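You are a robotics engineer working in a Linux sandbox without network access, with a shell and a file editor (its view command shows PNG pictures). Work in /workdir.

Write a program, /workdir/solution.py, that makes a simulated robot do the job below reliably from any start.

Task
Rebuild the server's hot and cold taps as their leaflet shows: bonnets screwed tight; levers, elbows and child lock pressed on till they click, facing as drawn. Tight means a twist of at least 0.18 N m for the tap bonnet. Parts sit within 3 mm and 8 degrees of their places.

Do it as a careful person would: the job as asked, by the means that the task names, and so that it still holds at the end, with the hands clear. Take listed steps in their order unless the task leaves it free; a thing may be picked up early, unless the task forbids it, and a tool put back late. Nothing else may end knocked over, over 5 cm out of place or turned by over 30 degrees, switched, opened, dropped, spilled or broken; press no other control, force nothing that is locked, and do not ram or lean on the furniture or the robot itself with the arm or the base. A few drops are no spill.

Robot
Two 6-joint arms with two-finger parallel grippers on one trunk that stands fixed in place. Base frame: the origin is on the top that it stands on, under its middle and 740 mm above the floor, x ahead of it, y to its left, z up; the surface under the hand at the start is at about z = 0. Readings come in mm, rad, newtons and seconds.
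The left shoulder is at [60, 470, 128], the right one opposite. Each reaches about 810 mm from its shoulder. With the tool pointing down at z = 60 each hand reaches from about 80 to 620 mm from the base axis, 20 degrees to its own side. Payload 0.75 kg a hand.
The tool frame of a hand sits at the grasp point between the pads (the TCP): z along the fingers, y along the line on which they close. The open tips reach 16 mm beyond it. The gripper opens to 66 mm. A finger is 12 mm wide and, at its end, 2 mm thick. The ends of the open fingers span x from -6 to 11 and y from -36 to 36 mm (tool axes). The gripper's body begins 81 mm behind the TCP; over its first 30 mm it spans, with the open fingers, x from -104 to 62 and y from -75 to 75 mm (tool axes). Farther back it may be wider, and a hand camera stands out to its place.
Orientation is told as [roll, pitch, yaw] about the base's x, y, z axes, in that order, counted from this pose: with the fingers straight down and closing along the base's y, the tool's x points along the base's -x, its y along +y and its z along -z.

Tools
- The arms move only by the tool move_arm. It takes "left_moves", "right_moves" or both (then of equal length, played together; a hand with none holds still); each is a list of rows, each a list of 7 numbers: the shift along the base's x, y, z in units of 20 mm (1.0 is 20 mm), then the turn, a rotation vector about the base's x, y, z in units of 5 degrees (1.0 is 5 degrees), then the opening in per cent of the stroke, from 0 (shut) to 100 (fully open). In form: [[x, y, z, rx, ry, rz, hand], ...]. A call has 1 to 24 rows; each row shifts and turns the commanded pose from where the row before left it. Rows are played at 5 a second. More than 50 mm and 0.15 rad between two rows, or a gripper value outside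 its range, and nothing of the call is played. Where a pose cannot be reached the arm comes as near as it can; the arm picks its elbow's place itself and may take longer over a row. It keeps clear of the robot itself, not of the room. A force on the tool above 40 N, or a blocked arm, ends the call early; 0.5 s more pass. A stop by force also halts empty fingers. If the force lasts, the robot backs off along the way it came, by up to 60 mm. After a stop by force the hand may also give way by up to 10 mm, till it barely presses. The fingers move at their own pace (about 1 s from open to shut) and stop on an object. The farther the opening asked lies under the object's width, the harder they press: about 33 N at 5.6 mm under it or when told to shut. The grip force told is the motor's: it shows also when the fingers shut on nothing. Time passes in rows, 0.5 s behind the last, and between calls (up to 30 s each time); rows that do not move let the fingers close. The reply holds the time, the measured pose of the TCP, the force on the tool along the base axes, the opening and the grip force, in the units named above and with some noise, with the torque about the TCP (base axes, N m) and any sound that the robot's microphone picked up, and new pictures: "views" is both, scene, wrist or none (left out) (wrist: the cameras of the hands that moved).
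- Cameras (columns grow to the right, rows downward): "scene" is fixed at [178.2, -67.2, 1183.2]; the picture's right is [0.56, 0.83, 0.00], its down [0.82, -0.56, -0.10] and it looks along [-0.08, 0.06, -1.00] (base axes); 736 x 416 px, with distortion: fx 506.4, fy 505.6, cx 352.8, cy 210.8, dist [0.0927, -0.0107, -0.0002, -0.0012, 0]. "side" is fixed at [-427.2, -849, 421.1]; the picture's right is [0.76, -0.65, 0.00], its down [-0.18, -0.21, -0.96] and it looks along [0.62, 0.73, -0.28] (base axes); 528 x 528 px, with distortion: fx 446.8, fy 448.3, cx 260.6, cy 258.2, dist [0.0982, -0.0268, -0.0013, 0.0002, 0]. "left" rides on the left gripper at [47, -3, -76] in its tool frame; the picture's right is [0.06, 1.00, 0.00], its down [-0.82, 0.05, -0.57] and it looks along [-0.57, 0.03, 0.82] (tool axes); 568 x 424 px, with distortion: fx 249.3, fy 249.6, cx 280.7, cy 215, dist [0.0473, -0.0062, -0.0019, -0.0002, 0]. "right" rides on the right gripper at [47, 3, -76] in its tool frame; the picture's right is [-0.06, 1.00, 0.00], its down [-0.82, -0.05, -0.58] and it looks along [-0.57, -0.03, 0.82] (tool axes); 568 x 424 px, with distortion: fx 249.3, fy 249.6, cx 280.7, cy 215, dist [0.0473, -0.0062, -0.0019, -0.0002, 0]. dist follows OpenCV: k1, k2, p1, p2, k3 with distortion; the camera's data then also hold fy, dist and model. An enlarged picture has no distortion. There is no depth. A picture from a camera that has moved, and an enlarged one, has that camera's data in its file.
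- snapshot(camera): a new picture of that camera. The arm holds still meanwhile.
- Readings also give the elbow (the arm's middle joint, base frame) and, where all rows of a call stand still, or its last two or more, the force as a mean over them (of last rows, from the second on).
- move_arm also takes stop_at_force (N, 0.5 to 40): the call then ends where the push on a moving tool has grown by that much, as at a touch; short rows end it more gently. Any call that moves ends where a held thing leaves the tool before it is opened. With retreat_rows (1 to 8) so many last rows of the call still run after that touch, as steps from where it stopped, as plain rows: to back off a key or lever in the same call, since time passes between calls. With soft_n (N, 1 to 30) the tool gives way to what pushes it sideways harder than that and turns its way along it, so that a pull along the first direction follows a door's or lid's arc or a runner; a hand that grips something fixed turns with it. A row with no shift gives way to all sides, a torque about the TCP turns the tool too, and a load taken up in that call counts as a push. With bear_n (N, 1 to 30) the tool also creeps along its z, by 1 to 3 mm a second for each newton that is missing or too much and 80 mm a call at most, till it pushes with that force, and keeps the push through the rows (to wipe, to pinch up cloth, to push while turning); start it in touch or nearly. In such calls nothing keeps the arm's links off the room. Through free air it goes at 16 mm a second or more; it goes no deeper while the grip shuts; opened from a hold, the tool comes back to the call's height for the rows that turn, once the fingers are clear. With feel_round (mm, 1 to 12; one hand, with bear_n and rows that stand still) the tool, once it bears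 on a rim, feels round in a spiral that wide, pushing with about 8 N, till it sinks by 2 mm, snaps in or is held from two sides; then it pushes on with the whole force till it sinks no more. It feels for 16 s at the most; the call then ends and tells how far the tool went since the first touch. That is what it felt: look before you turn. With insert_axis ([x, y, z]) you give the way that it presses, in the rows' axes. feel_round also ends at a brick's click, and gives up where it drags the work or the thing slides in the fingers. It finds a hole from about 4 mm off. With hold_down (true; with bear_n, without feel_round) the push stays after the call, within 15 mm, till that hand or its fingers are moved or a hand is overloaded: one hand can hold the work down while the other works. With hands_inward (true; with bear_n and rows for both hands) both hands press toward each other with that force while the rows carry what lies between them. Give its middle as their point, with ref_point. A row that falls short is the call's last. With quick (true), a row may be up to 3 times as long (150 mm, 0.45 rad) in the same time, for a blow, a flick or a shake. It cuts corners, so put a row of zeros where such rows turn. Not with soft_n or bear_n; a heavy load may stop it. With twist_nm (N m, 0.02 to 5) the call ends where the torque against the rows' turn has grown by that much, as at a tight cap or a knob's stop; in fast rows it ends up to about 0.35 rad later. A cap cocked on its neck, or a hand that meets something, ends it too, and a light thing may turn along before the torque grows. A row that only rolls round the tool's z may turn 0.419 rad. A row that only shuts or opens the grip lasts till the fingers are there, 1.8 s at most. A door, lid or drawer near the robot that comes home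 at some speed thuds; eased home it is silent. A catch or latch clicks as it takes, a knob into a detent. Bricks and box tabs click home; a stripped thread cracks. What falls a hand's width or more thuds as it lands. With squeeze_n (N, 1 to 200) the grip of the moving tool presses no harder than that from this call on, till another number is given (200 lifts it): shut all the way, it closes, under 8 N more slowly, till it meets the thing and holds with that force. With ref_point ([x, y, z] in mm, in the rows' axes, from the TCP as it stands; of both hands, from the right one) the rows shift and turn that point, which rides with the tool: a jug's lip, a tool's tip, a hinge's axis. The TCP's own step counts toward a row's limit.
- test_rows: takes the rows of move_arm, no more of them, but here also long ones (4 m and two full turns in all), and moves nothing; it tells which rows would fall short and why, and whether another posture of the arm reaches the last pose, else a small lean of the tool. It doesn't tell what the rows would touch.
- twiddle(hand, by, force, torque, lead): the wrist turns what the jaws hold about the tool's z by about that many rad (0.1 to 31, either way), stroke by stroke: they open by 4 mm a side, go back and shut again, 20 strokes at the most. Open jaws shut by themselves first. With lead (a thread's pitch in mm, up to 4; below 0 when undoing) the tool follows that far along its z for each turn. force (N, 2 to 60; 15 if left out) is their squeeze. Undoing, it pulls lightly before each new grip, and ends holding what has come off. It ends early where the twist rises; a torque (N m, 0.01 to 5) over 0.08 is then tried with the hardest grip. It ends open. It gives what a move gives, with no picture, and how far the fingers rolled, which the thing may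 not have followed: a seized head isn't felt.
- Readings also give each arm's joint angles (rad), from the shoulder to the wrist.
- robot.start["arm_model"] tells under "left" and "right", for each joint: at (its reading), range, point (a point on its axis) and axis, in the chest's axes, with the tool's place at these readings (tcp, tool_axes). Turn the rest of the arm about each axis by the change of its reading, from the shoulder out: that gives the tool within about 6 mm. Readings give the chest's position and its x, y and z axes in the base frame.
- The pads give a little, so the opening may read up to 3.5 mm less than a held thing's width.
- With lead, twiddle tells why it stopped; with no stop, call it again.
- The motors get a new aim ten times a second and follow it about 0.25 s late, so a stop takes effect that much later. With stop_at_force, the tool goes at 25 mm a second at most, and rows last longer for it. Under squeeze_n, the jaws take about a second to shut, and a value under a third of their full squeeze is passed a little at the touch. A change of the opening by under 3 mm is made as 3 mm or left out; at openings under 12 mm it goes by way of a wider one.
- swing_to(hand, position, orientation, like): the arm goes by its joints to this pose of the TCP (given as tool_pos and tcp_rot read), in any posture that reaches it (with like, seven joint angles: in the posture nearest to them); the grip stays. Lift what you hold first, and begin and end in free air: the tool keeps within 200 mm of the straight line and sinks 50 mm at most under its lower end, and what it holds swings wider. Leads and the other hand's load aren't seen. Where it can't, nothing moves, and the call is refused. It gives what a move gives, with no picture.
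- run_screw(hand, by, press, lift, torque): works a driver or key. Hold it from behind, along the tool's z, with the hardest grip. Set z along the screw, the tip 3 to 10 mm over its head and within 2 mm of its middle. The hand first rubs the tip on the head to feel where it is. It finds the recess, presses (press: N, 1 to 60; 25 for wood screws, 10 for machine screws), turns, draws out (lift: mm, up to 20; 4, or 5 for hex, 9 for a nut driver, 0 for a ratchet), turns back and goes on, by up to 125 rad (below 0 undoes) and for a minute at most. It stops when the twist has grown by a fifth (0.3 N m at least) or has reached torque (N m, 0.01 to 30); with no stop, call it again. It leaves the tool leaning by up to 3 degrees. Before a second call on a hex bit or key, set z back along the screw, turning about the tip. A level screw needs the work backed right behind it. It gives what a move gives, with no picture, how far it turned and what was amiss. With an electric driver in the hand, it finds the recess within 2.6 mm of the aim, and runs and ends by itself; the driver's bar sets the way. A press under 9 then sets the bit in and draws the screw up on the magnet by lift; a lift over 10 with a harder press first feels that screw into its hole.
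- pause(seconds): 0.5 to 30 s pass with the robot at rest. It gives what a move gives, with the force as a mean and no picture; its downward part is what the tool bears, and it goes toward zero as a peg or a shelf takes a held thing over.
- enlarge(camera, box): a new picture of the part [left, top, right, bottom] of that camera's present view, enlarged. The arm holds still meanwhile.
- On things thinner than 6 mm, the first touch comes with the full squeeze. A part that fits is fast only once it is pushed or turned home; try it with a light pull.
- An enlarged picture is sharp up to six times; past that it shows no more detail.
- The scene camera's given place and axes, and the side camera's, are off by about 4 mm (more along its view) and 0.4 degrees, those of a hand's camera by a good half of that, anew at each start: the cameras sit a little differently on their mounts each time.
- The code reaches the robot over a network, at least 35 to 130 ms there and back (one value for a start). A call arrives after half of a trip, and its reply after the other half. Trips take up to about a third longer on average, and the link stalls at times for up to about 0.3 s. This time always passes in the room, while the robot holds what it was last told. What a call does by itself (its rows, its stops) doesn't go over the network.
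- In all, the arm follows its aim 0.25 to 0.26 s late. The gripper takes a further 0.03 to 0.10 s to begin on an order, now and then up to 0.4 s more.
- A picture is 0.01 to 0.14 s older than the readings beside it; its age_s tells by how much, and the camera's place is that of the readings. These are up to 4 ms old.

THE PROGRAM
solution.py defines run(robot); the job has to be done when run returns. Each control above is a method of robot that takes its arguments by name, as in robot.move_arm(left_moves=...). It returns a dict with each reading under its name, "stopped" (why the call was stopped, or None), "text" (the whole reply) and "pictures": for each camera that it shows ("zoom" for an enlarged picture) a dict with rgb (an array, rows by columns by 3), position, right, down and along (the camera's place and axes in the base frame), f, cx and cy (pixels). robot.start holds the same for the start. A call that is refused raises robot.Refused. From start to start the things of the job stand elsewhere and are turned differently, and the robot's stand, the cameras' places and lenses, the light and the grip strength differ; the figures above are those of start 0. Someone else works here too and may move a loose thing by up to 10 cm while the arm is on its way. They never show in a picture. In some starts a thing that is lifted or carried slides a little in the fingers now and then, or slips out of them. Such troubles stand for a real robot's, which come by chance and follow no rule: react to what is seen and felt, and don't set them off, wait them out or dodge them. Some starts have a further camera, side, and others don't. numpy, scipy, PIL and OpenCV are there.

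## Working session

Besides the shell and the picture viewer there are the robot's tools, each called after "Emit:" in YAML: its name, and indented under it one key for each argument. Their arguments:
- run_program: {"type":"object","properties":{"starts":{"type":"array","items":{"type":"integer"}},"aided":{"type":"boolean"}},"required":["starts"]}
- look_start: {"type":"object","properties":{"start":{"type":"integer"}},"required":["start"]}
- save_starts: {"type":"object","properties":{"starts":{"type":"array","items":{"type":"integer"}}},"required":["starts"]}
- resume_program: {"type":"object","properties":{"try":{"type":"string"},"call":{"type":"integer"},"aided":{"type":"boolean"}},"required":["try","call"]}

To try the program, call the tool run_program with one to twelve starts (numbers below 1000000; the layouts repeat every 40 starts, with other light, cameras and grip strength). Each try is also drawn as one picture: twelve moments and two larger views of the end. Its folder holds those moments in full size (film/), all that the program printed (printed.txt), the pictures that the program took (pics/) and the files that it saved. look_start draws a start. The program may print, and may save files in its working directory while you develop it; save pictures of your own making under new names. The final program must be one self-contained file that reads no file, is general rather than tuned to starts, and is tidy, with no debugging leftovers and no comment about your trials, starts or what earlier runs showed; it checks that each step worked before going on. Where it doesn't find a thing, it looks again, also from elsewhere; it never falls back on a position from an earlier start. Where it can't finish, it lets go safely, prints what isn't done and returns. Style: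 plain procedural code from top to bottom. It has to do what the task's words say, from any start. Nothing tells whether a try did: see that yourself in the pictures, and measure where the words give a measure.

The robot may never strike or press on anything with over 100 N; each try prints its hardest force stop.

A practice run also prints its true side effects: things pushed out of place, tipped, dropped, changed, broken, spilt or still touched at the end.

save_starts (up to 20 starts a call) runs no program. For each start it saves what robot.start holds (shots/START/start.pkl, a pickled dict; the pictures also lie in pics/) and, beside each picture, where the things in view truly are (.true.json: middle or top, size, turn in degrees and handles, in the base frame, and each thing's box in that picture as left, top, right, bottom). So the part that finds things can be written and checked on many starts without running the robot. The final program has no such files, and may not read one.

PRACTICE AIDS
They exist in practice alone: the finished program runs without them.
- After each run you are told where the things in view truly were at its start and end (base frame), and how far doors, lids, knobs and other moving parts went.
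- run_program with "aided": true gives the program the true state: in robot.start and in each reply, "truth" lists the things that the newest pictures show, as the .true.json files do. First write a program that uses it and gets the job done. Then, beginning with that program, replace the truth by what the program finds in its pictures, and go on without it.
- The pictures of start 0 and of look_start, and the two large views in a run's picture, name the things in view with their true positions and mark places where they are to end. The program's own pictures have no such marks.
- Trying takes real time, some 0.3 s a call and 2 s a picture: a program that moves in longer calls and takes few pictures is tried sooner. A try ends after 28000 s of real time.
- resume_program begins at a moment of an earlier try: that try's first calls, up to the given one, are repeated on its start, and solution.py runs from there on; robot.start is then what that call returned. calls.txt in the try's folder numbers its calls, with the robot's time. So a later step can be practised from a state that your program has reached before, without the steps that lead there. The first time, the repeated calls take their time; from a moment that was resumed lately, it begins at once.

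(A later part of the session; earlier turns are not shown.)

```bash
cd /workdir && cat src/l_job.py && cat devrun.py
```

```text
# ----------------------------------------------------------------------------------- the job

def note_on_tap(job, arm, part, side):
    """Looks how a part has come to lie on a tap: in its place or perched. Tells whether it is there."""
    spec = KINDS[part.kind]
    rise = 6 if part.kind == "bonnet" else 1 if spec.top else 0
    if not inspect(job, arm, part, side, spec.seat + rise):
        job.dropped.add(part.kind)
        return False
    forget(job, [other for other in loose(job, part.kind) if norm(place_of(other) - place_of(part)) < 20])
    job.things.append(part)
    if sits(job, part, side, rise + 4.5) or part.kind == "ring":
        part.side, part.doubt = side, 0.5
    else:
        part.side, part.spread, part.near, part.quality = None, PERCHED, True, 1.5
    return True


def check_tap(job, arm, part, side):
    """Notes a part that was left on a tap. If it is gone, stem and spring may have gone with it."""
    if note_on_tap(job, arm, part, side):
        return
    on_tap = {other.kind: other for other in job.things if other.side == side}
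    for name in ("spring", "stem"):
        if name in on_tap and "bonnet" not in on_tap:
            if not inspect(job, arm, on_tap[name], side, KINDS[name].seat):
                forget(job, [on_tap[name]])
                job.dropped.add(name)


def look_for_strays(job, arm, name):
    """A part that got away may have come to lie on a tap."""
    for side in wanted(job, name):
        note_on_tap(job, arm, thing(name, seat_of(job, name, side)), side)


def bring_part(job, name):
    """Makes the next move with the loose parts of one kind, or first has a close look at them.
    Tells whether there is such a move."""
    plan = choose_plan(job, name)
    unsure = [plan.part, plan.target.hooked] if plan else likeliest(job, name)
    unsure = [part for part in unsure if part and not part.near]
    if unsure:
        look_closer(job, unsure[0], plan and plan.arm)
    elif plan is None:
        return False
    elif move_part(job, plan):
        if plan.target.side:
            check_tap(job, plan.arm, plan.part, plan.target.side)
    elif plan.held is not None and norm((plan.arm.pose - job.unit)[:2, 3]) < 150:
        look_for_strays(job, plan.arm, plan.part.kind)
    return True


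def kinds_to_do(job):
    return [name for name, spec in KINDS.items()
            if sum(part.kind == name and part.fast for part in job.things) < len(spec.sides)]


def assemble(job):
    """Fits and fastens the parts in the leaflet's order. Returns why it had to give up, if so."""
    steps, setbacks, searches = Counter(), Counter(), Counter()
    while kinds_to_do(job):
        name = kinds_to_do(job)[0]
        placed_part = next((p for p in job.things if p.kind == name and p.side and not p.fast), None)
        steps[name] += 1
        if steps[name] > 50 or setbacks[name] > 3:
            return f"The {name} would not go home."
        if placed_part:
            placed_part.fast = fasten(job, placed_part)
            if not placed_part.fast:
                setbacks[name] += 1
                forget(job, [placed_part])
                check_tap(job, nearest_arm(job, place_of(placed_part)), placed_part, placed_part.side)
        elif loose(job, name):
            if not bring_part(job, name):
                return f"No grip reaches the {name}."
        elif searches[name] < 6:
            searches[name] += 1
            look_for_strays(job, job.arms[searches[name] % 2], name)
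            if missing(job, [name]):
                search(job, [name], searches[name] > 1)
        else:
            return f"The {name} was not found."
    return None


def prepare(job):
    """Measures cameras and arms, and finds the things. Tells whether the tap unit is among them."""
    for arm in job.arms:
        measure_mount(arm, make_view(job.robot.start["pictures"][arm.hand]))
        renew_order(job, arm)
        drawn, parked = drawn_in(arm, arm.q[0]), drawn_in(arm, 0.3 * arm.side)
        follow(job, arm, np.vstack([joint_line(arm, arm.q, drawn), joint_line(arm, drawn, parked)]))
    if not (find_fixtures(job) and calibrate(job)):
        return False
    for arm in job.arms:
        park(job, arm)
    job.scene = align_scene(job)
    for everywhere in (False, True):
        if missing(job, KINDS):
            search(job, list(KINDS), everywhere)
    return True


def stand_back(job):
    """Lets go of whatever is still held, and parks the arms."""
    if job.in_hand:
        put_back(job, job.in_hand)
    for arm in job.arms:
        if arm.opening == 0 and arm.width > 1.5:
            let_go(job, arm, arm.width + ROOM_FOR_FINGERS)
        park(job, arm)


def run(robot):
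    job = Record(robot=robot, arms=[make_arm(robot.start, hand) for hand in HANDS], unit=None,
                 things=[], scene=None, scene_shift=np.eye(4), dropped=set(), found_empty=[],
                 failed_grips=[], clicks=0, in_hand=None)
    take_readings(job, robot.start)
    try:
        hindrance = assemble(job) if prepare(job) else "The tap unit was not found."
    except (robot.Refused, ValueError) as trouble:
        hindrance = f"The work was broken off: {trouble}."
    if hindrance:
        print(hindrance, "Not done:", ", ".join(kinds_to_do(job)))
    else:
        print("Both taps are rebuilt.")
    try:
        stand_back(job)
    except robot.Refused as trouble:
        print(f"The arms could not be parked: {trouble}")
"""dev only: runs main.run with event logging"""
import sys; sys.path.insert(0,'/workdir')
import harness as H, numpy as np, pickle, os, traceback, time, shutil, importlib.util
from harness import P
NAMES={'cup':'valve cup','stem':'valve stem','spring':'valve spring','ring':'sealing ring','bonnet':'tap bonnet','elbow':'inlet elbow','red lever':'red tap lever','blue lever':'blue tap lever','lock':'child lock button'}
LOOKS=45
def r1(v): return np.round(np.asarray(v,float),1).tolist()
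def r0(v): return np.round(np.asarray(v,float)).astype(int).tolist()
def instrument(M,d='.',save=True):
    os.makedirs(d+'/fits',exist_ok=True); S=H.STATE; last={}; HELD=open(d+'/held.pkl','wb')
    def wrap(name,after=None,before=None):
        f=getattr(M,name,None)
        if f is None: return
        def g(*a,**k):
            b=before(*a,**k) if before else None
            r=f(*a,**k)
            if after:
                try: after(r,b,*a,**k)
                except Exception as e: P('logerr',name,repr(e))
            return r
        setattr(M,name,g)
    def pic(view,shape,pose,screens=()):
        S['k']+=1
        if save: H.cv2.imwrite(d+'/fits/%03d.jpg'%S['k'],H.draw(M,view,shape,pose,screens,step=2),[H.cv2.IMWRITE_JPEG_QUALITY,85])
        return 'pic%d'%S['k']
    def TT(kind,near):
        t=H.truth(NAMES[kind],near)[:1]
        return 'TRUE %s z%s yaw%d tilt%d'%(r0(t[0]['centre'][:2]),r0(t[0]['foot_top_z']),t[0]['yaw'],t[0]['tilt']) if t else ''
    def desc(p): return '%s%s q%.2f%s%s'%(p.kind,r0(M.place_of(p)),p.quality,'' if p.pose[2,2]>.95 else ' up%.1f'%p.pose[2,2],'n' if p.near else '')
    wrap('hand_view',lambda r,b,*a,**k:last.update(view=r))
    wrap('locate',lambda r,b,*a,**k:last.update(loc=r))
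    wrap('fit',lambda r,b,*a,**k:last.update(fit=r,q=max(last.get('q',0),r.quality)))
    wrap('colour_share',lambda r,b,*a,**k:last.update(col=r))
    wrap('calibrate',lambda r,b,job:P('CALIB',r,r1(job.unit[:3,3]),[r1(np.degrees(a.offsets)) for a in job.arms]))
    wrap('search',lambda r,b,job,names,*a:P('SEARCHED',names if len(names)==1 else 'all','missing',M.missing(job,names),[desc(p) for p in job.things if p.side is None and (p.quality<.7 if len(names)>1 else p.kind in names)]))
    wrap('look_closer',lambda r,b,job,part,arm=None:P(' closer',desc(part),'->',[desc(p) for p in M.loose(job,part.kind)],pic(last['view'],M.SHAPES[part.kind],min(M.loose(job,part.kind)+[part],key=lambda p:M.norm(M.place_of(p)-M.place_of(part))+20*(p is part)).pose)))
    wrap('move_part',lambda r,b,job,plan:r or P('MOVE FAILED'),lambda job,plan:P('==',desc(plan.part),'side',plan.target.side,plan.arm.hand,'cost %.1f %.1f'%(plan.cost,plan.way.cost),'sort',r0(plan.way.sort),'q',r1(M.joints_for(plan.arm,plan.part.pose@plan.way.grip))))
    wrap('look_at_part',lambda r,b,job,arm,part,*a:P('  look',r,'q%.2f col%.2f'%(last['loc'].quality,last.get('col',0)),'d',r1(M.place_of(part)-b),pic(last['view'],M.SHAPES[part.kind],last['loc'].pose)),lambda job,arm,part,*a:M.place_of(part))
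    wrap('close_on',lambda r,b,job,plan:P('  grip w%.1f f%.1f'%(plan.arm.width,job.reply[plan.arm.hand+'_gripper_force']),'miss',r1(M.miss(plan.arm,plan.start))))
    def lih(r,b,job,plan,*a):
        arm=plan.arm; A=M.frame(M.PINCH); dd=M.six_of(M.inv(A)@plan.held@M.inv(b)@A); pose=arm.pose@plan.held
        v=last['view']; pickle.dump(dict(n=S['n'],kind=plan.part.kind,way=plan.way,pose=arm.pose,width=arm.width,before=b,after=plan.held,ok=bool(r),png=H.cv2.imencode('.png',v.rgb)[1],mask=H.cv2.imencode('.png',v.mask)[1],f=v.f,centre=v.centre,cam=v.pose),HELD); HELD.flush()
        P('  held' if r else '  NOT HELD','q%.2f w%.1f'%(last['q'],arm.width),'d',r1(dd[:3]),r0(np.degrees(dd[3:])),pic(last['view'],M.held_shape(arm,plan),pose),'' if r else TT(plan.part.kind,pose[:3,3]))
    wrap('look_in_hand',lih,lambda job,plan,*a:(last.update(q=0),plan.held)[1])
    wrap('unit_shift',lambda r,b,job,view,point,*a:last.update(us='us q%.2f %s'%(last['fit'].quality,r1(M.apply(r,point)-point))))
    wrap('stir_down',lambda r,b,job,arm,start,goal,*a:P('  lowered',r,last.get('us'),'from',b[0],'to',r1(M.apply(arm.pose,M.PINCH)-M.apply(goal,M.PINCH)),'dF',r0(np.array(job.reply[arm.hand+'_ft_force'])-b[1]),'w%.1f'%arm.width,'lean',int(M.angle_between(goal[:3,2],[0,0,-1]))),lambda job,arm,start,*a:(r1(M.apply(arm.pose,M.PINCH)-M.apply(start,M.PINCH)),np.array(job.reply[arm.hand+'_ft_force'])))
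    def ins(r,b,job,arm,part,side,*a):
        o=M.inv(M.seat_of(job,part.kind,side))@part.pose
        P('  INSPECT',part.kind,side,r,'q%.2f col%.2f'%(part.quality,last.get('col',0)),r1(o[:3,3]),'tilt%d turn%d'%(M.angle_between(o[:3,2],[0,0,1]),M.heading(o[:3,0])),last.get('us'),pic(last['view'],M.SHAPES[part.kind],part.pose,M.placed(M.UNIT,job.unit)),TT(part.kind,part.pose[:3,3]))
    wrap('inspect',ins)
    wrap('come_down_on',lambda r,b,job,arm,part,h,roll,*a:P('  down on',part.kind,arm.hand,'h%.1f roll%d'%(h,roll),r is not None,last.get('us')))
    def tw(r,b,job,arm,point,first,lastr,*a):
        if abs(first-lastr)>6 or r>.012: P('   twist %d..%d lag %.3f w%.1f'%(first,lastr,r,arm.width),job.reply[arm.hand+'_torque'],r1(M.apply(arm.pose,M.PINCH)-point))
    wrap('twist',tw)
    wrap('set_grip',lambda r,b,job,arm,o,**k:abs(o-35.4)<.5 and k and P('  light grip w%.1f f%.1f'%(arm.width,job.reply[arm.hand+'_gripper_force'])))
    wrap('settle',lambda r,b,job,arm,goal,*a:a==(0.45,0.9) and P('  ring at',r1(M.apply(arm.pose,M.PINCH)-M.apply(goal,M.PINCH)),'lean',int(M.angle_between(goal[:3,2],[0,0,-1])),'w%.1f'%arm.width,last.get('us')))
    def pl(r,b,job,arm,*a,**k):
        if last.get('pressing'): P('    play',r,'tipz %.1f'%M.apply(arm.pose,M.TIP)[2],job.reply[arm.hand+'_ft_force']) if len(a[0])==11 else None
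    wrap('play',pl)
    wrap('press',lambda r,b,job,part:(last.update(pressing=0),P('  PRESSED',part.kind,r)),lambda *a:last.update(pressing=1))
    wrap('screw_down',lambda r,b,job,part:P('  SCREWED',r))
    wrap('put_back',None,lambda job,plan:P('PUT BACK',plan.part.kind))
    wrap('put_down',lambda r,b,job,plan:r and P('  put down',r0(job.things[-1].pose[:3,3]),TT(plan.part.kind,job.things[-1].pose[:3,3])))
    wrap('lower',lambda r,b,job,plan,goal,stir:(r is None or r>=3.2) and P('  STUCK',plan.part.kind,r and round(r,1),'stir',stir))
    def guard(job,arm,point,distance,*a):
        last['far']=last.get('far',0)+(distance==150)
        if last['far']>LOOKS: raise RuntimeError('dev: search too long')
    wrap('go_look',None,guard)
    wrap('hook_out',lambda r,b,job,plan:P('HOOKED',r,r0(M.place_of(plan.target.hooked)),TT('spring',M.place_of(plan.target.hooked))),lambda job,plan:P('  hook at',r1(M.place_of(plan.target.hooked)),TT('spring',M.place_of(plan.target.hooked))))
    wrap('settle',lambda r,b,job,arm,goal,*a:r or P('  settle failed',r1(M.miss(arm,goal)),r1(arm.q),job.reply[arm.hand+'_ft_force']))
    def ck(job,name):
        rb=job.robot; job.robot=None; pickle.dump((job,S['n']),open(d+'/ck_%s.pkl'%name.replace(' ',''),'wb')); job.robot=rb; P('STEP',name,'cpu %d'%time.process_time())
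    wrap('install',lambda r,b,job,name:r or P('INSTALL FAILED',name),ck)
def load_main(path):
    spec=importlib.util.spec_from_file_location('M',path); M=importlib.util.module_from_spec(spec); spec.loader.exec_module(M); return M
def finish(M,job,name,stop=None):
    todo=list(M.KINDS); todo=todo[todo.index(name):todo.index(stop) if stop else None]
    while todo and M.install(job,todo[0]): todo.pop(0)
    for arm in job.arms: M.park(job,arm)
    print('left',todo)
def run(robot,resume=None,stop=None):
    shutil.copy('/workdir/main.py','main_used.py'); M=load_main('main_used.py')
    robot=H.Proxy(robot); instrument(M)
    try:
        if resume and len(resume)==3:
            job,n=pickle.load(open('/workdir/runs/%s/at_%d.pkl'%(resume[0],resume[2]),'rb')); job.robot=robot; H.STATE['n']=n
            if os.path.exists('/workdir/hook.py'): exec(open('/workdir/hook.py').read(),dict(M=M,job=job,P=P,np=np))
            finish(M,job,resume[1],stop)
        elif resume:
            job,n=pickle.load(open('/workdir/runs/%s/ck_%s.pkl'%(resume[0],resume[1].replace(' ','')),'rb')); job.robot=robot; [setattr(t,'spread',getattr(t,'spread',M.RESTING)) for t in job.things]; job.failed_grips=[]; H.STATE['n']=n; finish(M,job,resume[1],stop)
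        else:
            if stop:
                inst=M.install
                def upto(job,name):
                    if name==stop:
                        rb=job.robot; job.robot=None; pickle.dump((job,H.STATE['n']),open('ck_%s.pkl'%name.replace(' ',''),'wb')); job.robot=rb; P('STEP',name,'cpu 0'); return False
                    return inst(job,name)
                M.install=upto
            M.run(robot)
    except Exception:
        e=traceback.format_exc(); P('DEV ABORT' if 'dev: ' in e[-60:] else e); print(e[-40:] if 'dev: ' in e[-60:] else e[-400:])
    P('END cpu %d'%time.process_time())
```

```bash
cd /workdir && cat src/j_handling.py
```

```text
# ---------------------------------------------------------------------------------- handling

def miss(arm, goal):
    """How far the pinch lies from where it should: across, and up or down."""
    error = apply(arm.pose, PINCH) - apply(goal, PINCH)
    return norm(error[:2]), abs(error[2])


def settle(job, arm, goal, across=0.7, along=1.2):
    """Corrects the tool's place a few times. Tells whether it ends at least fairly near."""
    for _ in range(5):
        if np.less(miss(arm, goal), (across, along)).all() or not glide(job, arm, goal, 6.0):
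            break
    return np.less(miss(arm, goal), (across + 1.5, along + 2)).all()


def withdraw(job, arm, height=35):
    glide(job, arm, lifted(arm.pose, height), 8)
    if not arm.order_known:
        renew_order(job, arm)


def let_go(job, arm, opening, height=35):
    """Takes the strain off the arm, opens the fingers and lifts the hand."""
    set_grip(job, arm, arm.opening)
    set_grip(job, arm, opening)
    job.in_hand = None
    withdraw(job, arm, height)


def look_at_part(job, arm, part, reach, in_front=()):
    """Fits a loose part anew in a close picture. Tells whether it is still there."""
    shape, middle = SHAPES[part.kind], place_of(part)
    view = hand_view(job, arm, round_about(middle, footprint(part.kind) / 2 + 15 + reach))
    screens = solid(placed(UNIT, job.unit)) + fitted_pieces(job) + list(in_front)
    screens += block_pieces(job) if part.kind != "ring" else []
    pose = part.pose
    if part.kind == "spring" and pose[2, 2] < 0.5:
        pose, reach = on_glitter(view, pose, reach), 1.5
    found = locate(view, shape, [pose], reach, 0.6, part.spread, screens)
    if found.quality < 0.7:
        poses = [lifted(pose, height) for height in (-7, -3.5, 3.5, 7)]
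        other = locate(view, shape, poses, reach, 0.6, np.maximum(part.spread, (0, 0, 2.5, 1, 1, 0)),
                       screens, keep=4)
        found = other if other.quality > found.quality + 0.12 else found
    if found.quality < (0.3 if colour_share(view, part.kind, found.pose, screens) > 0.2 else 0.55):
        return False
    part.pose = found.pose
    return True


def held_shape(arm, plan):
    """Rubber is flattened between the fingers."""
    share = min(arm.width / plan.way.width, 1.0) if KINDS[plan.part.kind].soft else 1.0
    flatten = inv(plan.held) @ np.diag([1, max(share, 0.85), 1, 1]) @ plan.held
    return placed(SHAPES[plan.part.kind], flatten)


def look_in_hand(job, plan, more=()):
    """Fits the held part anew: it may have slid between the pads, or swung about them.
    Returns the picture, which also shows some more points, or None if the part is gone."""
    arm, part = plan.arm, plan.part
    shape, about = held_shape(arm, plan), arm.pose @ frame(PINCH)
    points = apply(arm.pose @ plan.held, inner_points(SHAPES[part.kind]))
    view = hand_view(job, arm, np.vstack([points, round_about(about[:3, 3], 28), *more]))
    scale, widths = scale_at(view, about[:3, 3]), (5, 4, 2.5, 1.5, 1, 1)
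    spin, spins = (1.5, [0]) if KINDS[part.kind].round else (4, [-10, 0, 10])
    found = fit(view, shape, arm.pose @ plan.held, about, (1, 0.3, 1.5, 1.5, 3, spin), None, widths, 0.6)
    if found.quality < 0.72 * plan.quality:
        trials, merit = [], max(found.quality + 0.08, 0.42)
        for angle, depth, turn in product(range(-32, 33, 8), (-5, 0, 5), spins):
            pose = about @ frame((0, 0, depth), (0, angle, turn)) @ frame(-PINCH) @ plan.held
            score, shift = best_shift(view, shape, pose, 4 * scale, max(1, round(scale / 2)), 1.0)
            trials.append((score, swung(view, pose, about[:3, 3], shift)))
        for _, pose in sorted(trials, key=lambda trial: -trial[0])[:3]:
            other = fit(view, shape, pose, about, (2, 0.6, 2.5, 2, 5, spin + 0.5), None, widths, 0.6)
            moved = six_of(inv(plan.held) @ inv(arm.pose) @ other.pose)
            worth = other.quality - 0.2 * norm(moved[3:]) - 0.012 * norm(moved[:3])
            if worth > merit:
                found, merit = other, worth
    if found.quality < 0.35 or arm.width < 0.4 * plan.way.width:
        return None
    plan.held, plan.quality = inv(arm.pose) @ found.pose, (plan.quality + found.quality) / 2
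    return view


def close_on(job, plan):
    """Shuts the fingers on the part, which centres it between them."""
    arm, part = plan.arm, plan.part
    shut(job, arm, KINDS[part.kind].squeeze)
    plan.held, plan.quality = inv(arm.pose) @ part.pose, 0.75
    plan.held[1, 3] -= apply(plan.held @ plan.way.grip, PINCH)[1]
    job.in_hand = plan


def pick(job, plan):
    """Takes up a part. Tells whether it is in the hand."""
    arm, part, way = plan.arm, plan.part, plan.way
    take_turn(job, arm)
    hover = hover_height(part, way.grip)
    top = heights_of(SHAPES[part.kind], part.pose)[1] - apply(part.pose @ way.grip, PINCH)[2]
    plan.start = part.pose @ way.grip
    done = travel(job, arm, joints_for(arm, lifted(plan.start, hover)), way.width + ROOM_FOR_FINGERS)
    for height, reach in ((top + 8, 12), (1.5, 4)):
        if done and not look_at_part(job, arm, part, reach):
            job.failed_grips.append((plan.start, 2))
            part.near = False
            withdraw(job, arm, 15)
            return False
        plan.start = part.pose @ way.grip
        done = done and glide(job, arm, lifted(plan.start, height), 6)
    if not (done and settle(job, arm, plan.start)):
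        job.failed_grips.append((plan.start, 4 if done else 20))
        part.near = False
        withdraw(job, arm, hover)
        return False
    close_on(job, plan)
    forget(job, [part])
    for height, step in ((12, 3), (hover, 8)):
        glide(job, arm, lifted(plan.start, height), step)
    if look_in_hand(job, plan):
        return True
    job.failed_grips.append((plan.start, 4))
    put_back(job, plan)
    return False


def put_back(job, plan):
    """Lets go of whatever is in the hand where the part was taken up, and counts it as lost."""
    arm, part = plan.arm, plan.part
    if holds_something(job, arm):
        above = lifted(plan.start, hover_height(part, plan.way.grip))
        if norm(miss(arm, above)) < 10 or travel(job, arm, joints_for(arm, above), load=load_of(plan)):
            glide(job, arm, lifted(plan.start, 3), 5, free=False)
    let_go(job, arm, plan.way.width + ROOM_FOR_FINGERS)
    job.dropped.add(part.kind)
    job.things.append(thing(part.kind, part.pose))


def load_of(plan):
    return covering_balls(placed(SHAPES[plan.part.kind], plan.held), 3)


def carry(job, plan):
    """Brings the held part over its target. Returns the pose that it is to get, or None."""
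    arm, target = plan.arm, plan.target
    for _ in range(4):
        held = plan.held
        costs = goal_costs(job, arm, plan.part, inv(held), arm.width, target, 10)
        if costs.min() == np.inf:
            break
        goal = target.poses[costs.argmin()]
        above = target.above[costs.argmin()] @ inv(held) @ KINDS[plan.part.kind].cant
        arrived = travel(job, arm, joints_for(arm, above), load=load_of(plan))
        plan.view = look_in_hand(job, plan, [round_about(goal[:3, 3], 70)])
        if plan.view is None:
            break
        if arrived and norm(six_of(inv(held) @ plan.held)[3:]) < 0.12:
            return goal
    return None


def unit_shift(job, view, point, screens=()):
    """The small motion by which a picture shows the unit off its place, near some point."""
    found = fit(view, UNIT, job.unit, frame(point), (3, 3, 1.5, 0.4, 0.4, 0.4),
                screens=fitted_pieces(job) + list(screens))
    return found.pose @ inv(job.unit) if found.quality > 0.35 else np.eye(4)


def stir_down(job, arm, start, goal, radius, rows=20):
    """Lowers the tool in small circles, so that the held part's edge doesn't stick on a rim."""
    share = np.arange(1, rows + 1) / rows
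    angle, size = np.arange(rows) * 2 * np.pi / 5, radius * np.minimum(1, 2 * (1 - share))
    places = start[:3, 3] + np.outer(share, goal[:3, 3] - start[:3, 3])
    places[:, :2] += size[:, None] * np.c_[np.cos(angle), np.sin(angle)]
    path = joints_for(arm, pose_of(np.tile(goal[:3, :3], (rows, 1, 1)), places))
    return follow(job, arm, path, free=False)


def feel_way_in(job, plan):
    """Lets the hand feel round till the held part sinks onto its post, where it may click."""
    arm, clicks = plan.arm, job.clicks
    if play(job, arm, [arm.order] * 3, bear_n=6, feel_round=4, insert_axis=[0, 0, -1]):
        arm.order, arm.order_known = resting_order(arm), False
    plan.part.clicked = job.clicks > clicks


def lower(job, plan, goal, attempt):
    """Lowers the held part onto its tap, aiming by what the hand's camera shows.
    Returns how far the tool stays over its goal, or None if the part is gone."""
    arm, spec, point = plan.arm, KINDS[plan.part.kind], goal[:3, 3]

    def aim(height):
        screens = placed(SHAPES[plan.part.kind], arm.pose @ plan.held)
        lead = spec.lead * unit(np.cross(arm.pose[:3, 1], [0, 0, -1]))
        lead += spec.short * unit((arm.shoulder - point) * [1, 1, 0])
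        seen = unit_shift(job, plan.view, point, screens) @ goal
        return frame(lead + [0, 0, height - spec.let_go]) @ seen @ inv(plan.held) @ spec.cant

    if spec.top:
        shut(job, arm, 25)
    for height in sorted({spec.clear + 4, spec.mouth + 4}, reverse=True):
        glide(job, arm, aim(height), 6)
        plan.view = look_in_hand(job, plan, [round_about(point, 40)])
        if plan.view is None:
            return None
    start = aim(spec.mouth + 1.5)
    glide(job, arm, start, 3)
    settle(job, arm, start, 0.5, 1.5)
    end = lifted(start, spec.let_go - spec.mouth - 1.5)
    if spec.top and attempt and (spec.round or angle_between(goal[:3, 0], job.unit[:3, 0]) < 3):
        feel_way_in(job, plan)
    elif spec.stir:
        stir_down(job, arm, start, end, spec.stir + 0.35 * attempt)
    else:
        glide(job, arm, end, 1)
        settle(job, arm, end, 0.45, 0.9)
    return apply(arm.pose, PINCH)[2] - apply(end, PINCH)[2]


def insert(job, plan):
    """Puts the held part on its tap, lifting it for another try where it sticks on an edge.
    Tells whether it was let go there."""
    arm, spec = plan.arm, KINDS[plan.part.kind]
    for attempt in range(3):
        goal = carry(job, plan)
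        if goal is None:
            break
        gap = lower(job, plan, goal, attempt)
        if gap is not None and (gap < 3.2 or (attempt == 2 and not (spec.top and gap > 6))):
            plan.part.pose = arm.pose @ plan.held
            let_go(job, arm, max(arm.width, plan.way.width) + spec.opens)
            return True
        withdraw(job, arm, spec.clear + 8 - spec.let_go)
    return False


def put_down(job, plan):
    """Puts the held part down on the top. Tells whether it got there."""
    goal = carry(job, plan)
    if goal is None:
        return False
    arm, part, pose = plan.arm, plan.part, goal @ inv(plan.held)
    glide(job, arm, lifted(pose, 6), 6)
    settle(job, arm, lifted(pose, 6), 2, 1.5)
    glide(job, arm, lifted(pose, -0.5), 1.5, free=False)
    let_go(job, arm, plan.way.width + ROOM_FOR_FINGERS + 4, 45)
    job.dropped.add(part.kind)
    job.things.append(thing(part.kind, goal))
    return True


def way_out(job, plan, spring):
    """The level shift that takes a hooked spring to where there is the most room round it."""
    arm, angles = plan.arm, np.radians(range(0, 360, 10))
    shifts = np.vstack([far * np.c_[np.cos(angles), np.sin(angles), 0 * angles] for far in (25, 40, 55)])
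    ends, load = place_of(spring) + shifts, covering_balls(placed(SHAPES["stem"], plan.held), 1.5)
    rooms = [clearance(job, arm, joints_for(arm, straight(arm.pose, frame(shift) @ arm.pose, 5)),
                       arm.width, [spring], load).min() for shift in shifts]
    free = np.min([distance_to(piece, ends + [0, 0, height])
                   for piece, _ in obstacles(job, [spring]) for height in (40, 70)], 0)
    plate = placed(UNIT, job.unit)[1]
    beyond = (np.abs(apply(inv(plate.at), ends)) - plate.half)[:, :2].max(1)
    merits = (np.minimum(free, 40) + 10 * np.minimum(rooms, 0) - norm(shifts, axis=1) / 10
              - np.select([beyond < -10, beyond < 14], [0, 40], 20))
    return shifts[merits.argmax()]


def hook_out(job, plan):
    """Puts the held stem's end into a spring and draws that into the open."""
    arm, spring, goal = plan.arm, plan.target.hooked, carry(job, plan)
    if goal is None:
        return False
    in_spring = inv(frame(spring.pose[:3, 3])) @ goal

    def aim(back):
        return frame(spring.pose[:3, 3]) @ in_spring @ frame((0, 0, back)) @ inv(plan.held)

    found = True
    for back, reach in ((35, 8), (16, 3)):
        glide(job, arm, aim(back), 6)
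        found = found and look_in_hand(job, plan) and look_at_part(
            job, arm, spring, reach, placed(SHAPES["stem"], arm.pose @ plan.held))
    if found and settle(job, arm, aim(13), 0.5, 1.5) and glide(job, arm, aim(0), 2):
        shift = way_out(job, plan, spring)
        spring.pose = frame(shift + 2 * unit(shift)) @ spring.pose
        glide(job, arm, aim(0), 2.5)
        spring.pose = frame(-2 * unit(shift)) @ spring.pose
        glide(job, arm, aim(0), 1)
    for back, step in ((16, 2), (75, 8)):
        glide(job, arm, aim(back), step)
    spring.near = False
    return True


def move_part(job, plan):
    """Carries out a plan. Tells whether the part was let go at its target."""
    if not pick(job, plan):
        return False
    if plan.target.hooked and hook_out(job, plan):
        plan.target = tap_target(job, "stem", wanted(job, "stem")[0])
    if not plan.target.hooked and (insert if plan.target.side else put_down)(job, plan):
        return True
    put_back(job, plan)
    return False
```

```bash
cd /workdir && cat src/k_fastening.py
```

```text
# --------------------------------------------------------------------------------- fastening

STIFFNESS = np.array([43, 265, 227, 10, 37, 10.4])
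THREAD_PITCH = 2.0
ROLL_RANGE = 140.0


def inspect(job, arm, part, side, height):
    """Fits a part on a tap anew, if need be from a second side. Tells whether it was seen."""
    point, finds = seat_of(job, part.kind, side, max(KINDS[part.kind].seat + 10, 78))[:3, 3], []
    for anew in (False, True):
        if max([found.quality for found in finds], default=0) < 0.6 and go_look(job, arm, point, 65, anew):
            view = hand_view(job, arm, round_about(point, 45 if KINDS[part.kind].round else 60))
            finds.append(find_on_tap(job, view, part, side, height))
    found = max(finds, key=lambda found: found.quality, default=None)
    if found is None or found.quality < (0.6 if KINDS[part.kind].grey else 0.45):
        return False
    part.pose, part.quality = found.pose, found.quality
    return True


def find_on_tap(job, view, part, side, height):
    """The best fit of a part on a tap: upright near some height, or else perched at any slant."""
    spec, shape = KINDS[part.kind], SHAPES[part.kind]
    turn = 0 if spec.round else turn_of(job, part)
    others = imagined(job, [other for other in job.things if other is not part])
    expected = seat_of(job, part.kind, side, height, turn)
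    shift = unit_shift(others, view, apply(expected, middle_of(shape)), placed(shape, expected))
    view.pose = inv(shift) @ view.pose
    screens = placed(UNIT, job.unit) + fitted_pieces(others)
    poses = [seat_of(job, part.kind, side, height + up, turn + more) for up in (0, -1, 1)
             for more in ((0,) if spec.round else range(-40, 41, 8))]
    spread = (0.4, 0.4, 2, 1.5, 1.5, 1) if spec.round else (1, 1, 2, 3, 3, 5)
    if part.kind == "spring":
        return locate(view, shape, poses, 1.5, 0.6, (1, 1, 1, 4, 4, 1), screens, keep=3)
    found = locate(view, shape, poses, 0, 0.6, spread, screens, keep=3)
    if not spec.round and found.quality < 0.75:
        poses = [seat_of(job, part.kind, side, height, turn + more) for more in range(48, 313, 8)]
        other = locate(view, shape, poses, 0, 0.6, spread, screens, keep=3)
        found = other if other.quality > found.quality + 0.05 else found
    if colour_share(view, part.kind, found.pose, screens) > 0.6 and (
            colour_outside(view, part.kind, found.pose) < 0.1):
        found.quality = max(found.quality, 0.7)
    if found.quality < 0.7:
        top, tilts, reach = (spec.mouth, (10, 25, 40, 60), 9) if part.kind != "ring" else (82, (14, 27, 38), 5)
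        poses = [seat_of(job, part.kind, side, top - down, turn)
                 @ swing(middle_of(shape), tilt * np.array([np.cos(a), np.sin(a), 0]))
                 for down in (0, 6) for tilt in tilts for a in np.radians(range(0, 360, 30))]
        perched = locate(view, shape, poses, reach, 0.7, PERCHED, screens, keep=6)
        if perched.quality > max(found.quality + 0.04 + reach / 100, 0.55):
            found = perched
    if colour_share(view, part.kind, found.pose, screens) < 0.4:
        found.quality -= 0.28
    return found


def sits(job, part, side, rise):
    """Whether a part is on its tap's axis, at most by some height over its seat."""
    off = inv(seat_of(job, part.kind, side)) @ part.pose
    return norm(off[:2, 3]) < 3 and off[2, 3] < rise and angle_between(off[:3, 2], [0, 0, 1]) < 9


def turn_of(job, part):
    return heading((inv(job.unit) @ part.pose)[:3, 0])


def rise_of(job, part):
    """How far a part on a tap stands over its seat."""
    return (inv(job.unit) @ part.pose)[2, 3] - KINDS[part.kind].seat


def over(arm, point, roll, in_tool=PINCH):
    """The tool on a point, as upright as the arm's reach allows."""
    for lean in range(0, 30, 2):
        if joints_for(arm, pointing(arm, point + [0, 0, 25], lean, 0, in_tool))[2] > 0.45:
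            break
    return pointing(arm, point, lean, roll, in_tool)


def come_down_on(job, arm, part, height, roll, opening, in_tool=PINCH):
    """Brings the tool to some height on a fitted part's axis. Returns that point, or None."""
    point = seat_of(job, part.kind, part.side)[:3, 3] + [0, 0, height]
    top = max(heights_of(SHAPES[part.kind], part.pose)[1], 108 * (part.kind == "bonnet"))
    above = np.array([0, 0, top + 14 - point[2]])
    take_turn(job, arm)
    if not travel(job, arm, joints_for(arm, over(arm, point + above, roll, in_tool)), opening):
        return None
    point = apply(unit_shift(job, hand_view(job, arm, round_about(point, 60)), point), point)
    goal = over(arm, point, roll, in_tool)
    for rise in (min(above[2], 18) / 2, 0):
        glide(job, arm, lifted(goal, rise), 5)
    if settle(job, arm, goal):
        return point
    withdraw(job, arm)
    return None


def twist(job, arm, point, first, last, sink=0.0):
    """Rolls the tool about the upright through a point. Returns by how much the wrist then lags."""
    count = int(abs(last - first) / 7.5) + 1
    poses = [over(arm, point - [0, 0, sink * share], first + (last - first) * share)
             for share in np.arange(1, count + 1) / count]
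    path = joints_for(arm, np.array(poses))
    follow(job, arm, path, free=False)
    return path[-1, 5] - arm.q[5]


def screw_down(job, part):
    """Runs a bonnet down with a light grip, then tightens it in small steps with a hard one."""
    arm = nearest_arm(job, part.pose[:3, 3])
    for _ in range(10):
        rise = rise_of(job, part)
        free_turn = min((rise - 0.6) / THREAD_PITCH * 360, 2 * ROLL_RANGE)
        point = come_down_on(job, arm, part, rise + 10.5, ROLL_RANGE, 46)
        if point is None:
            continue
        tight = False
        if free_turn > 40:
            shut(job, arm, 12)
            twist(job, arm, point, ROLL_RANGE, ROLL_RANGE - free_turn, free_turn / 360 * THREAD_PITCH)
        else:
            shut(job, arm, 200)
            roll, lag = ROLL_RANGE, 0.0
            while not tight and roll > -ROLL_RANGE:
                step = 5 if lag < 0.015 else 1.5
                lag = twist(job, arm, point, roll, roll - step)
                roll, tight = roll - step, lag > 0.04
                point = point - [0, 0, step / 360 * THREAD_PITCH]
        let_go(job, arm, 46)
        if not inspect(job, arm, part, part.side, KINDS["bonnet"].seat + rise - 1):
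            return False
        if tight:
            return rise_of(job, part) < 1.5
    return False


def push_ring_down(job, arm, part):
    """Pushes a ring that sticks on the tap's neck down to its seat, with a finger on either side."""
    roll = (heading(part.pose[:3, 2]) - heading(part.pose[:3, 3] - arm.shoulder)) % 180 - 90
    height = heights_of(SHAPES["ring"], part.pose)[1] + 2 - KINDS["ring"].seat
    point = come_down_on(job, arm, part, height, roll, 31, TIP)
    if point is not None:
        start = over(arm, point, roll, TIP)
        stir_down(job, arm, start, lifted(start, 7 - height), 1.0)
        withdraw(job, arm, 40)


def level_ring(job, arm, part):
    """Takes a ring that hangs askew on the rim lightly by its sides, and eases it over the rim."""
    low = unit(part.pose[:3, 2] * [1, 1, 0])
    axis, tilt = np.cross([0, 0, 1], low), angle_between(part.pose[:3, 2], [0, 0, 1])
    roll = (heading(low) - heading(part.pose[:3, 3] - arm.shoulder) + 90) % 180 - 90
    middle, seat = place_of(part), seat_of(job, "ring", part.side)[:3, 3]
    point = come_down_on(job, arm, part, middle[2] - seat[2], roll, 44, PINCH - [0, 0, 1.5])
    if point is None:
        return
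    upright, off_axis = over(arm, point, roll, PINCH - [0, 0, 1.5]), (middle - seat) @ low

    def holding(aside, height, slope):
        return (frame(aside * low + [0, 0, height - middle[2]])
                @ swing(point, (slope - tilt / 2) * axis) @ upright)

    glide(job, arm, holding(off_axis, middle[2], tilt), 2)
    settle(job, arm, holding(off_axis, middle[2], tilt))
    set_grip(job, arm, 35.4, squeeze_n=200)
    stages = [arm.pose, holding(-0.3, RIM_Z + 0.8, 9), holding(-0.6, RIM_Z - 2.5, 0), holding(0, 73, 0)]
    path = np.vstack([straight(a, b, 1.0, 2.0) for a, b in zip(stages, stages[1:])])
    follow(job, arm, joints_for(arm, path), free=False)
    let_go(job, arm, 44, 45)


def seat_ring(job, part):
    arm = nearest_arm(job, part.pose[:3, 3])
    for attempt in range(8):
        if sits(job, part, part.side, 2):
            return True
        askew = angle_between(part.pose[:3, 2], [0, 0, 1]) > (19 if attempt % 2 == 0 else 12)
        (level_ring if askew else push_ring_down)(job, arm, part)
        if not inspect(job, arm, part, part.side, KINDS["ring"].seat):
            return False
    return sits(job, part, part.side, 3)


def align(job, part):
    """Turns a lever or an elbow on its post till it faces as drawn."""
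    spec, arm = KINDS[part.kind], nearest_arm(job, part.pose[:3, 3])
    way = spec.holds[0]
    for _ in range(4):
        turn = turn_of(job, part)
        if abs(turn) < 2.5:
            return True
        last = heading(job.unit[:3, 0]) - heading(part.pose[:3, 3] - arm.shoulder)
        last = min(last + np.arange(-360, 361, 180), key=lambda roll: abs(roll + 0.6 * turn))
        first, last = last + turn, np.clip(last, -160, 160)
        height = rise_of(job, part) + way.frames[0][2, 3]
        point = come_down_on(job, arm, part, height, first, way.width + 12)
        if point is not None:
            shut(job, arm, min(spec.squeeze, 10))
            twist(job, arm, point, first, last)
            let_go(job, arm, way.width + 12)
            part.pose = part.pose @ frame(degrees=(0, 0, last - first))
        if not inspect(job, arm, part, part.side, spec.seat + 1):
            return False
    return abs(turn_of(job, part)) < 6


def press(job, part):
    """Pushes on a part, harder each time, till it clicks."""
    arm, (height, opening) = nearest_arm(job, part.pose[:3, 3]), KINDS[part.kind].top
    point = come_down_on(job, arm, part, height + 4, 0, opening, TIP)
    if point is None:
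        return False
    clicks = job.clicks
    touching = glide(job, arm, over(arm, point - [0, 0, 6], 0, TIP), 1.5, free=False)
    orders = joints_for(arm, arm.order)
    nudged = tool_pose(arm, arm.q + 1e-4 * np.eye(6)) @ np.r_[TIP, 1]
    per_newton = (apply(arm.pose, TIP)[2] - nudged[:, 2]) / 0.1 / STIFFNESS
    for force in (20, 30, 38, 46):
        if touching and job.clicks == clicks:
            shares = np.array([0.4, 0.7, 0.9, 1, 1, 1, 1, 1, 1, 0.5, 0])[:, None]
            touching = play(job, arm, tool_pose(arm, orders + shares * force * per_newton))
    withdraw(job, arm, 25)
    return job.clicks > clicks


def press_home(job, part):
    """Turns a part as drawn and presses it till it clicks, or else has borne every push on its seat."""
    spec, arm, pushes = KINDS[part.kind], nearest_arm(job, part.pose[:3, 3]), 0
    for _ in range(3):
        if not part.clicked and (spec.round or align(job, part)):
            part.clicked, pushes = press(job, part), pushes + 1
        if not inspect(job, arm, part, part.side, spec.seat + 1 - part.clicked) and not part.clicked:
            return False
        if part.clicked or (pushes == 3 and sits(job, part, part.side, 1.3)):
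            return spec.round or abs(turn_of(job, part)) < 8
    return False


def fasten(job, part):
    if part.kind == "bonnet":
        return screw_down(job, part)
    if part.kind == "ring":
        return seat_ring(job, part)
    return KINDS[part.kind].top is None or press_home(job, part)
```

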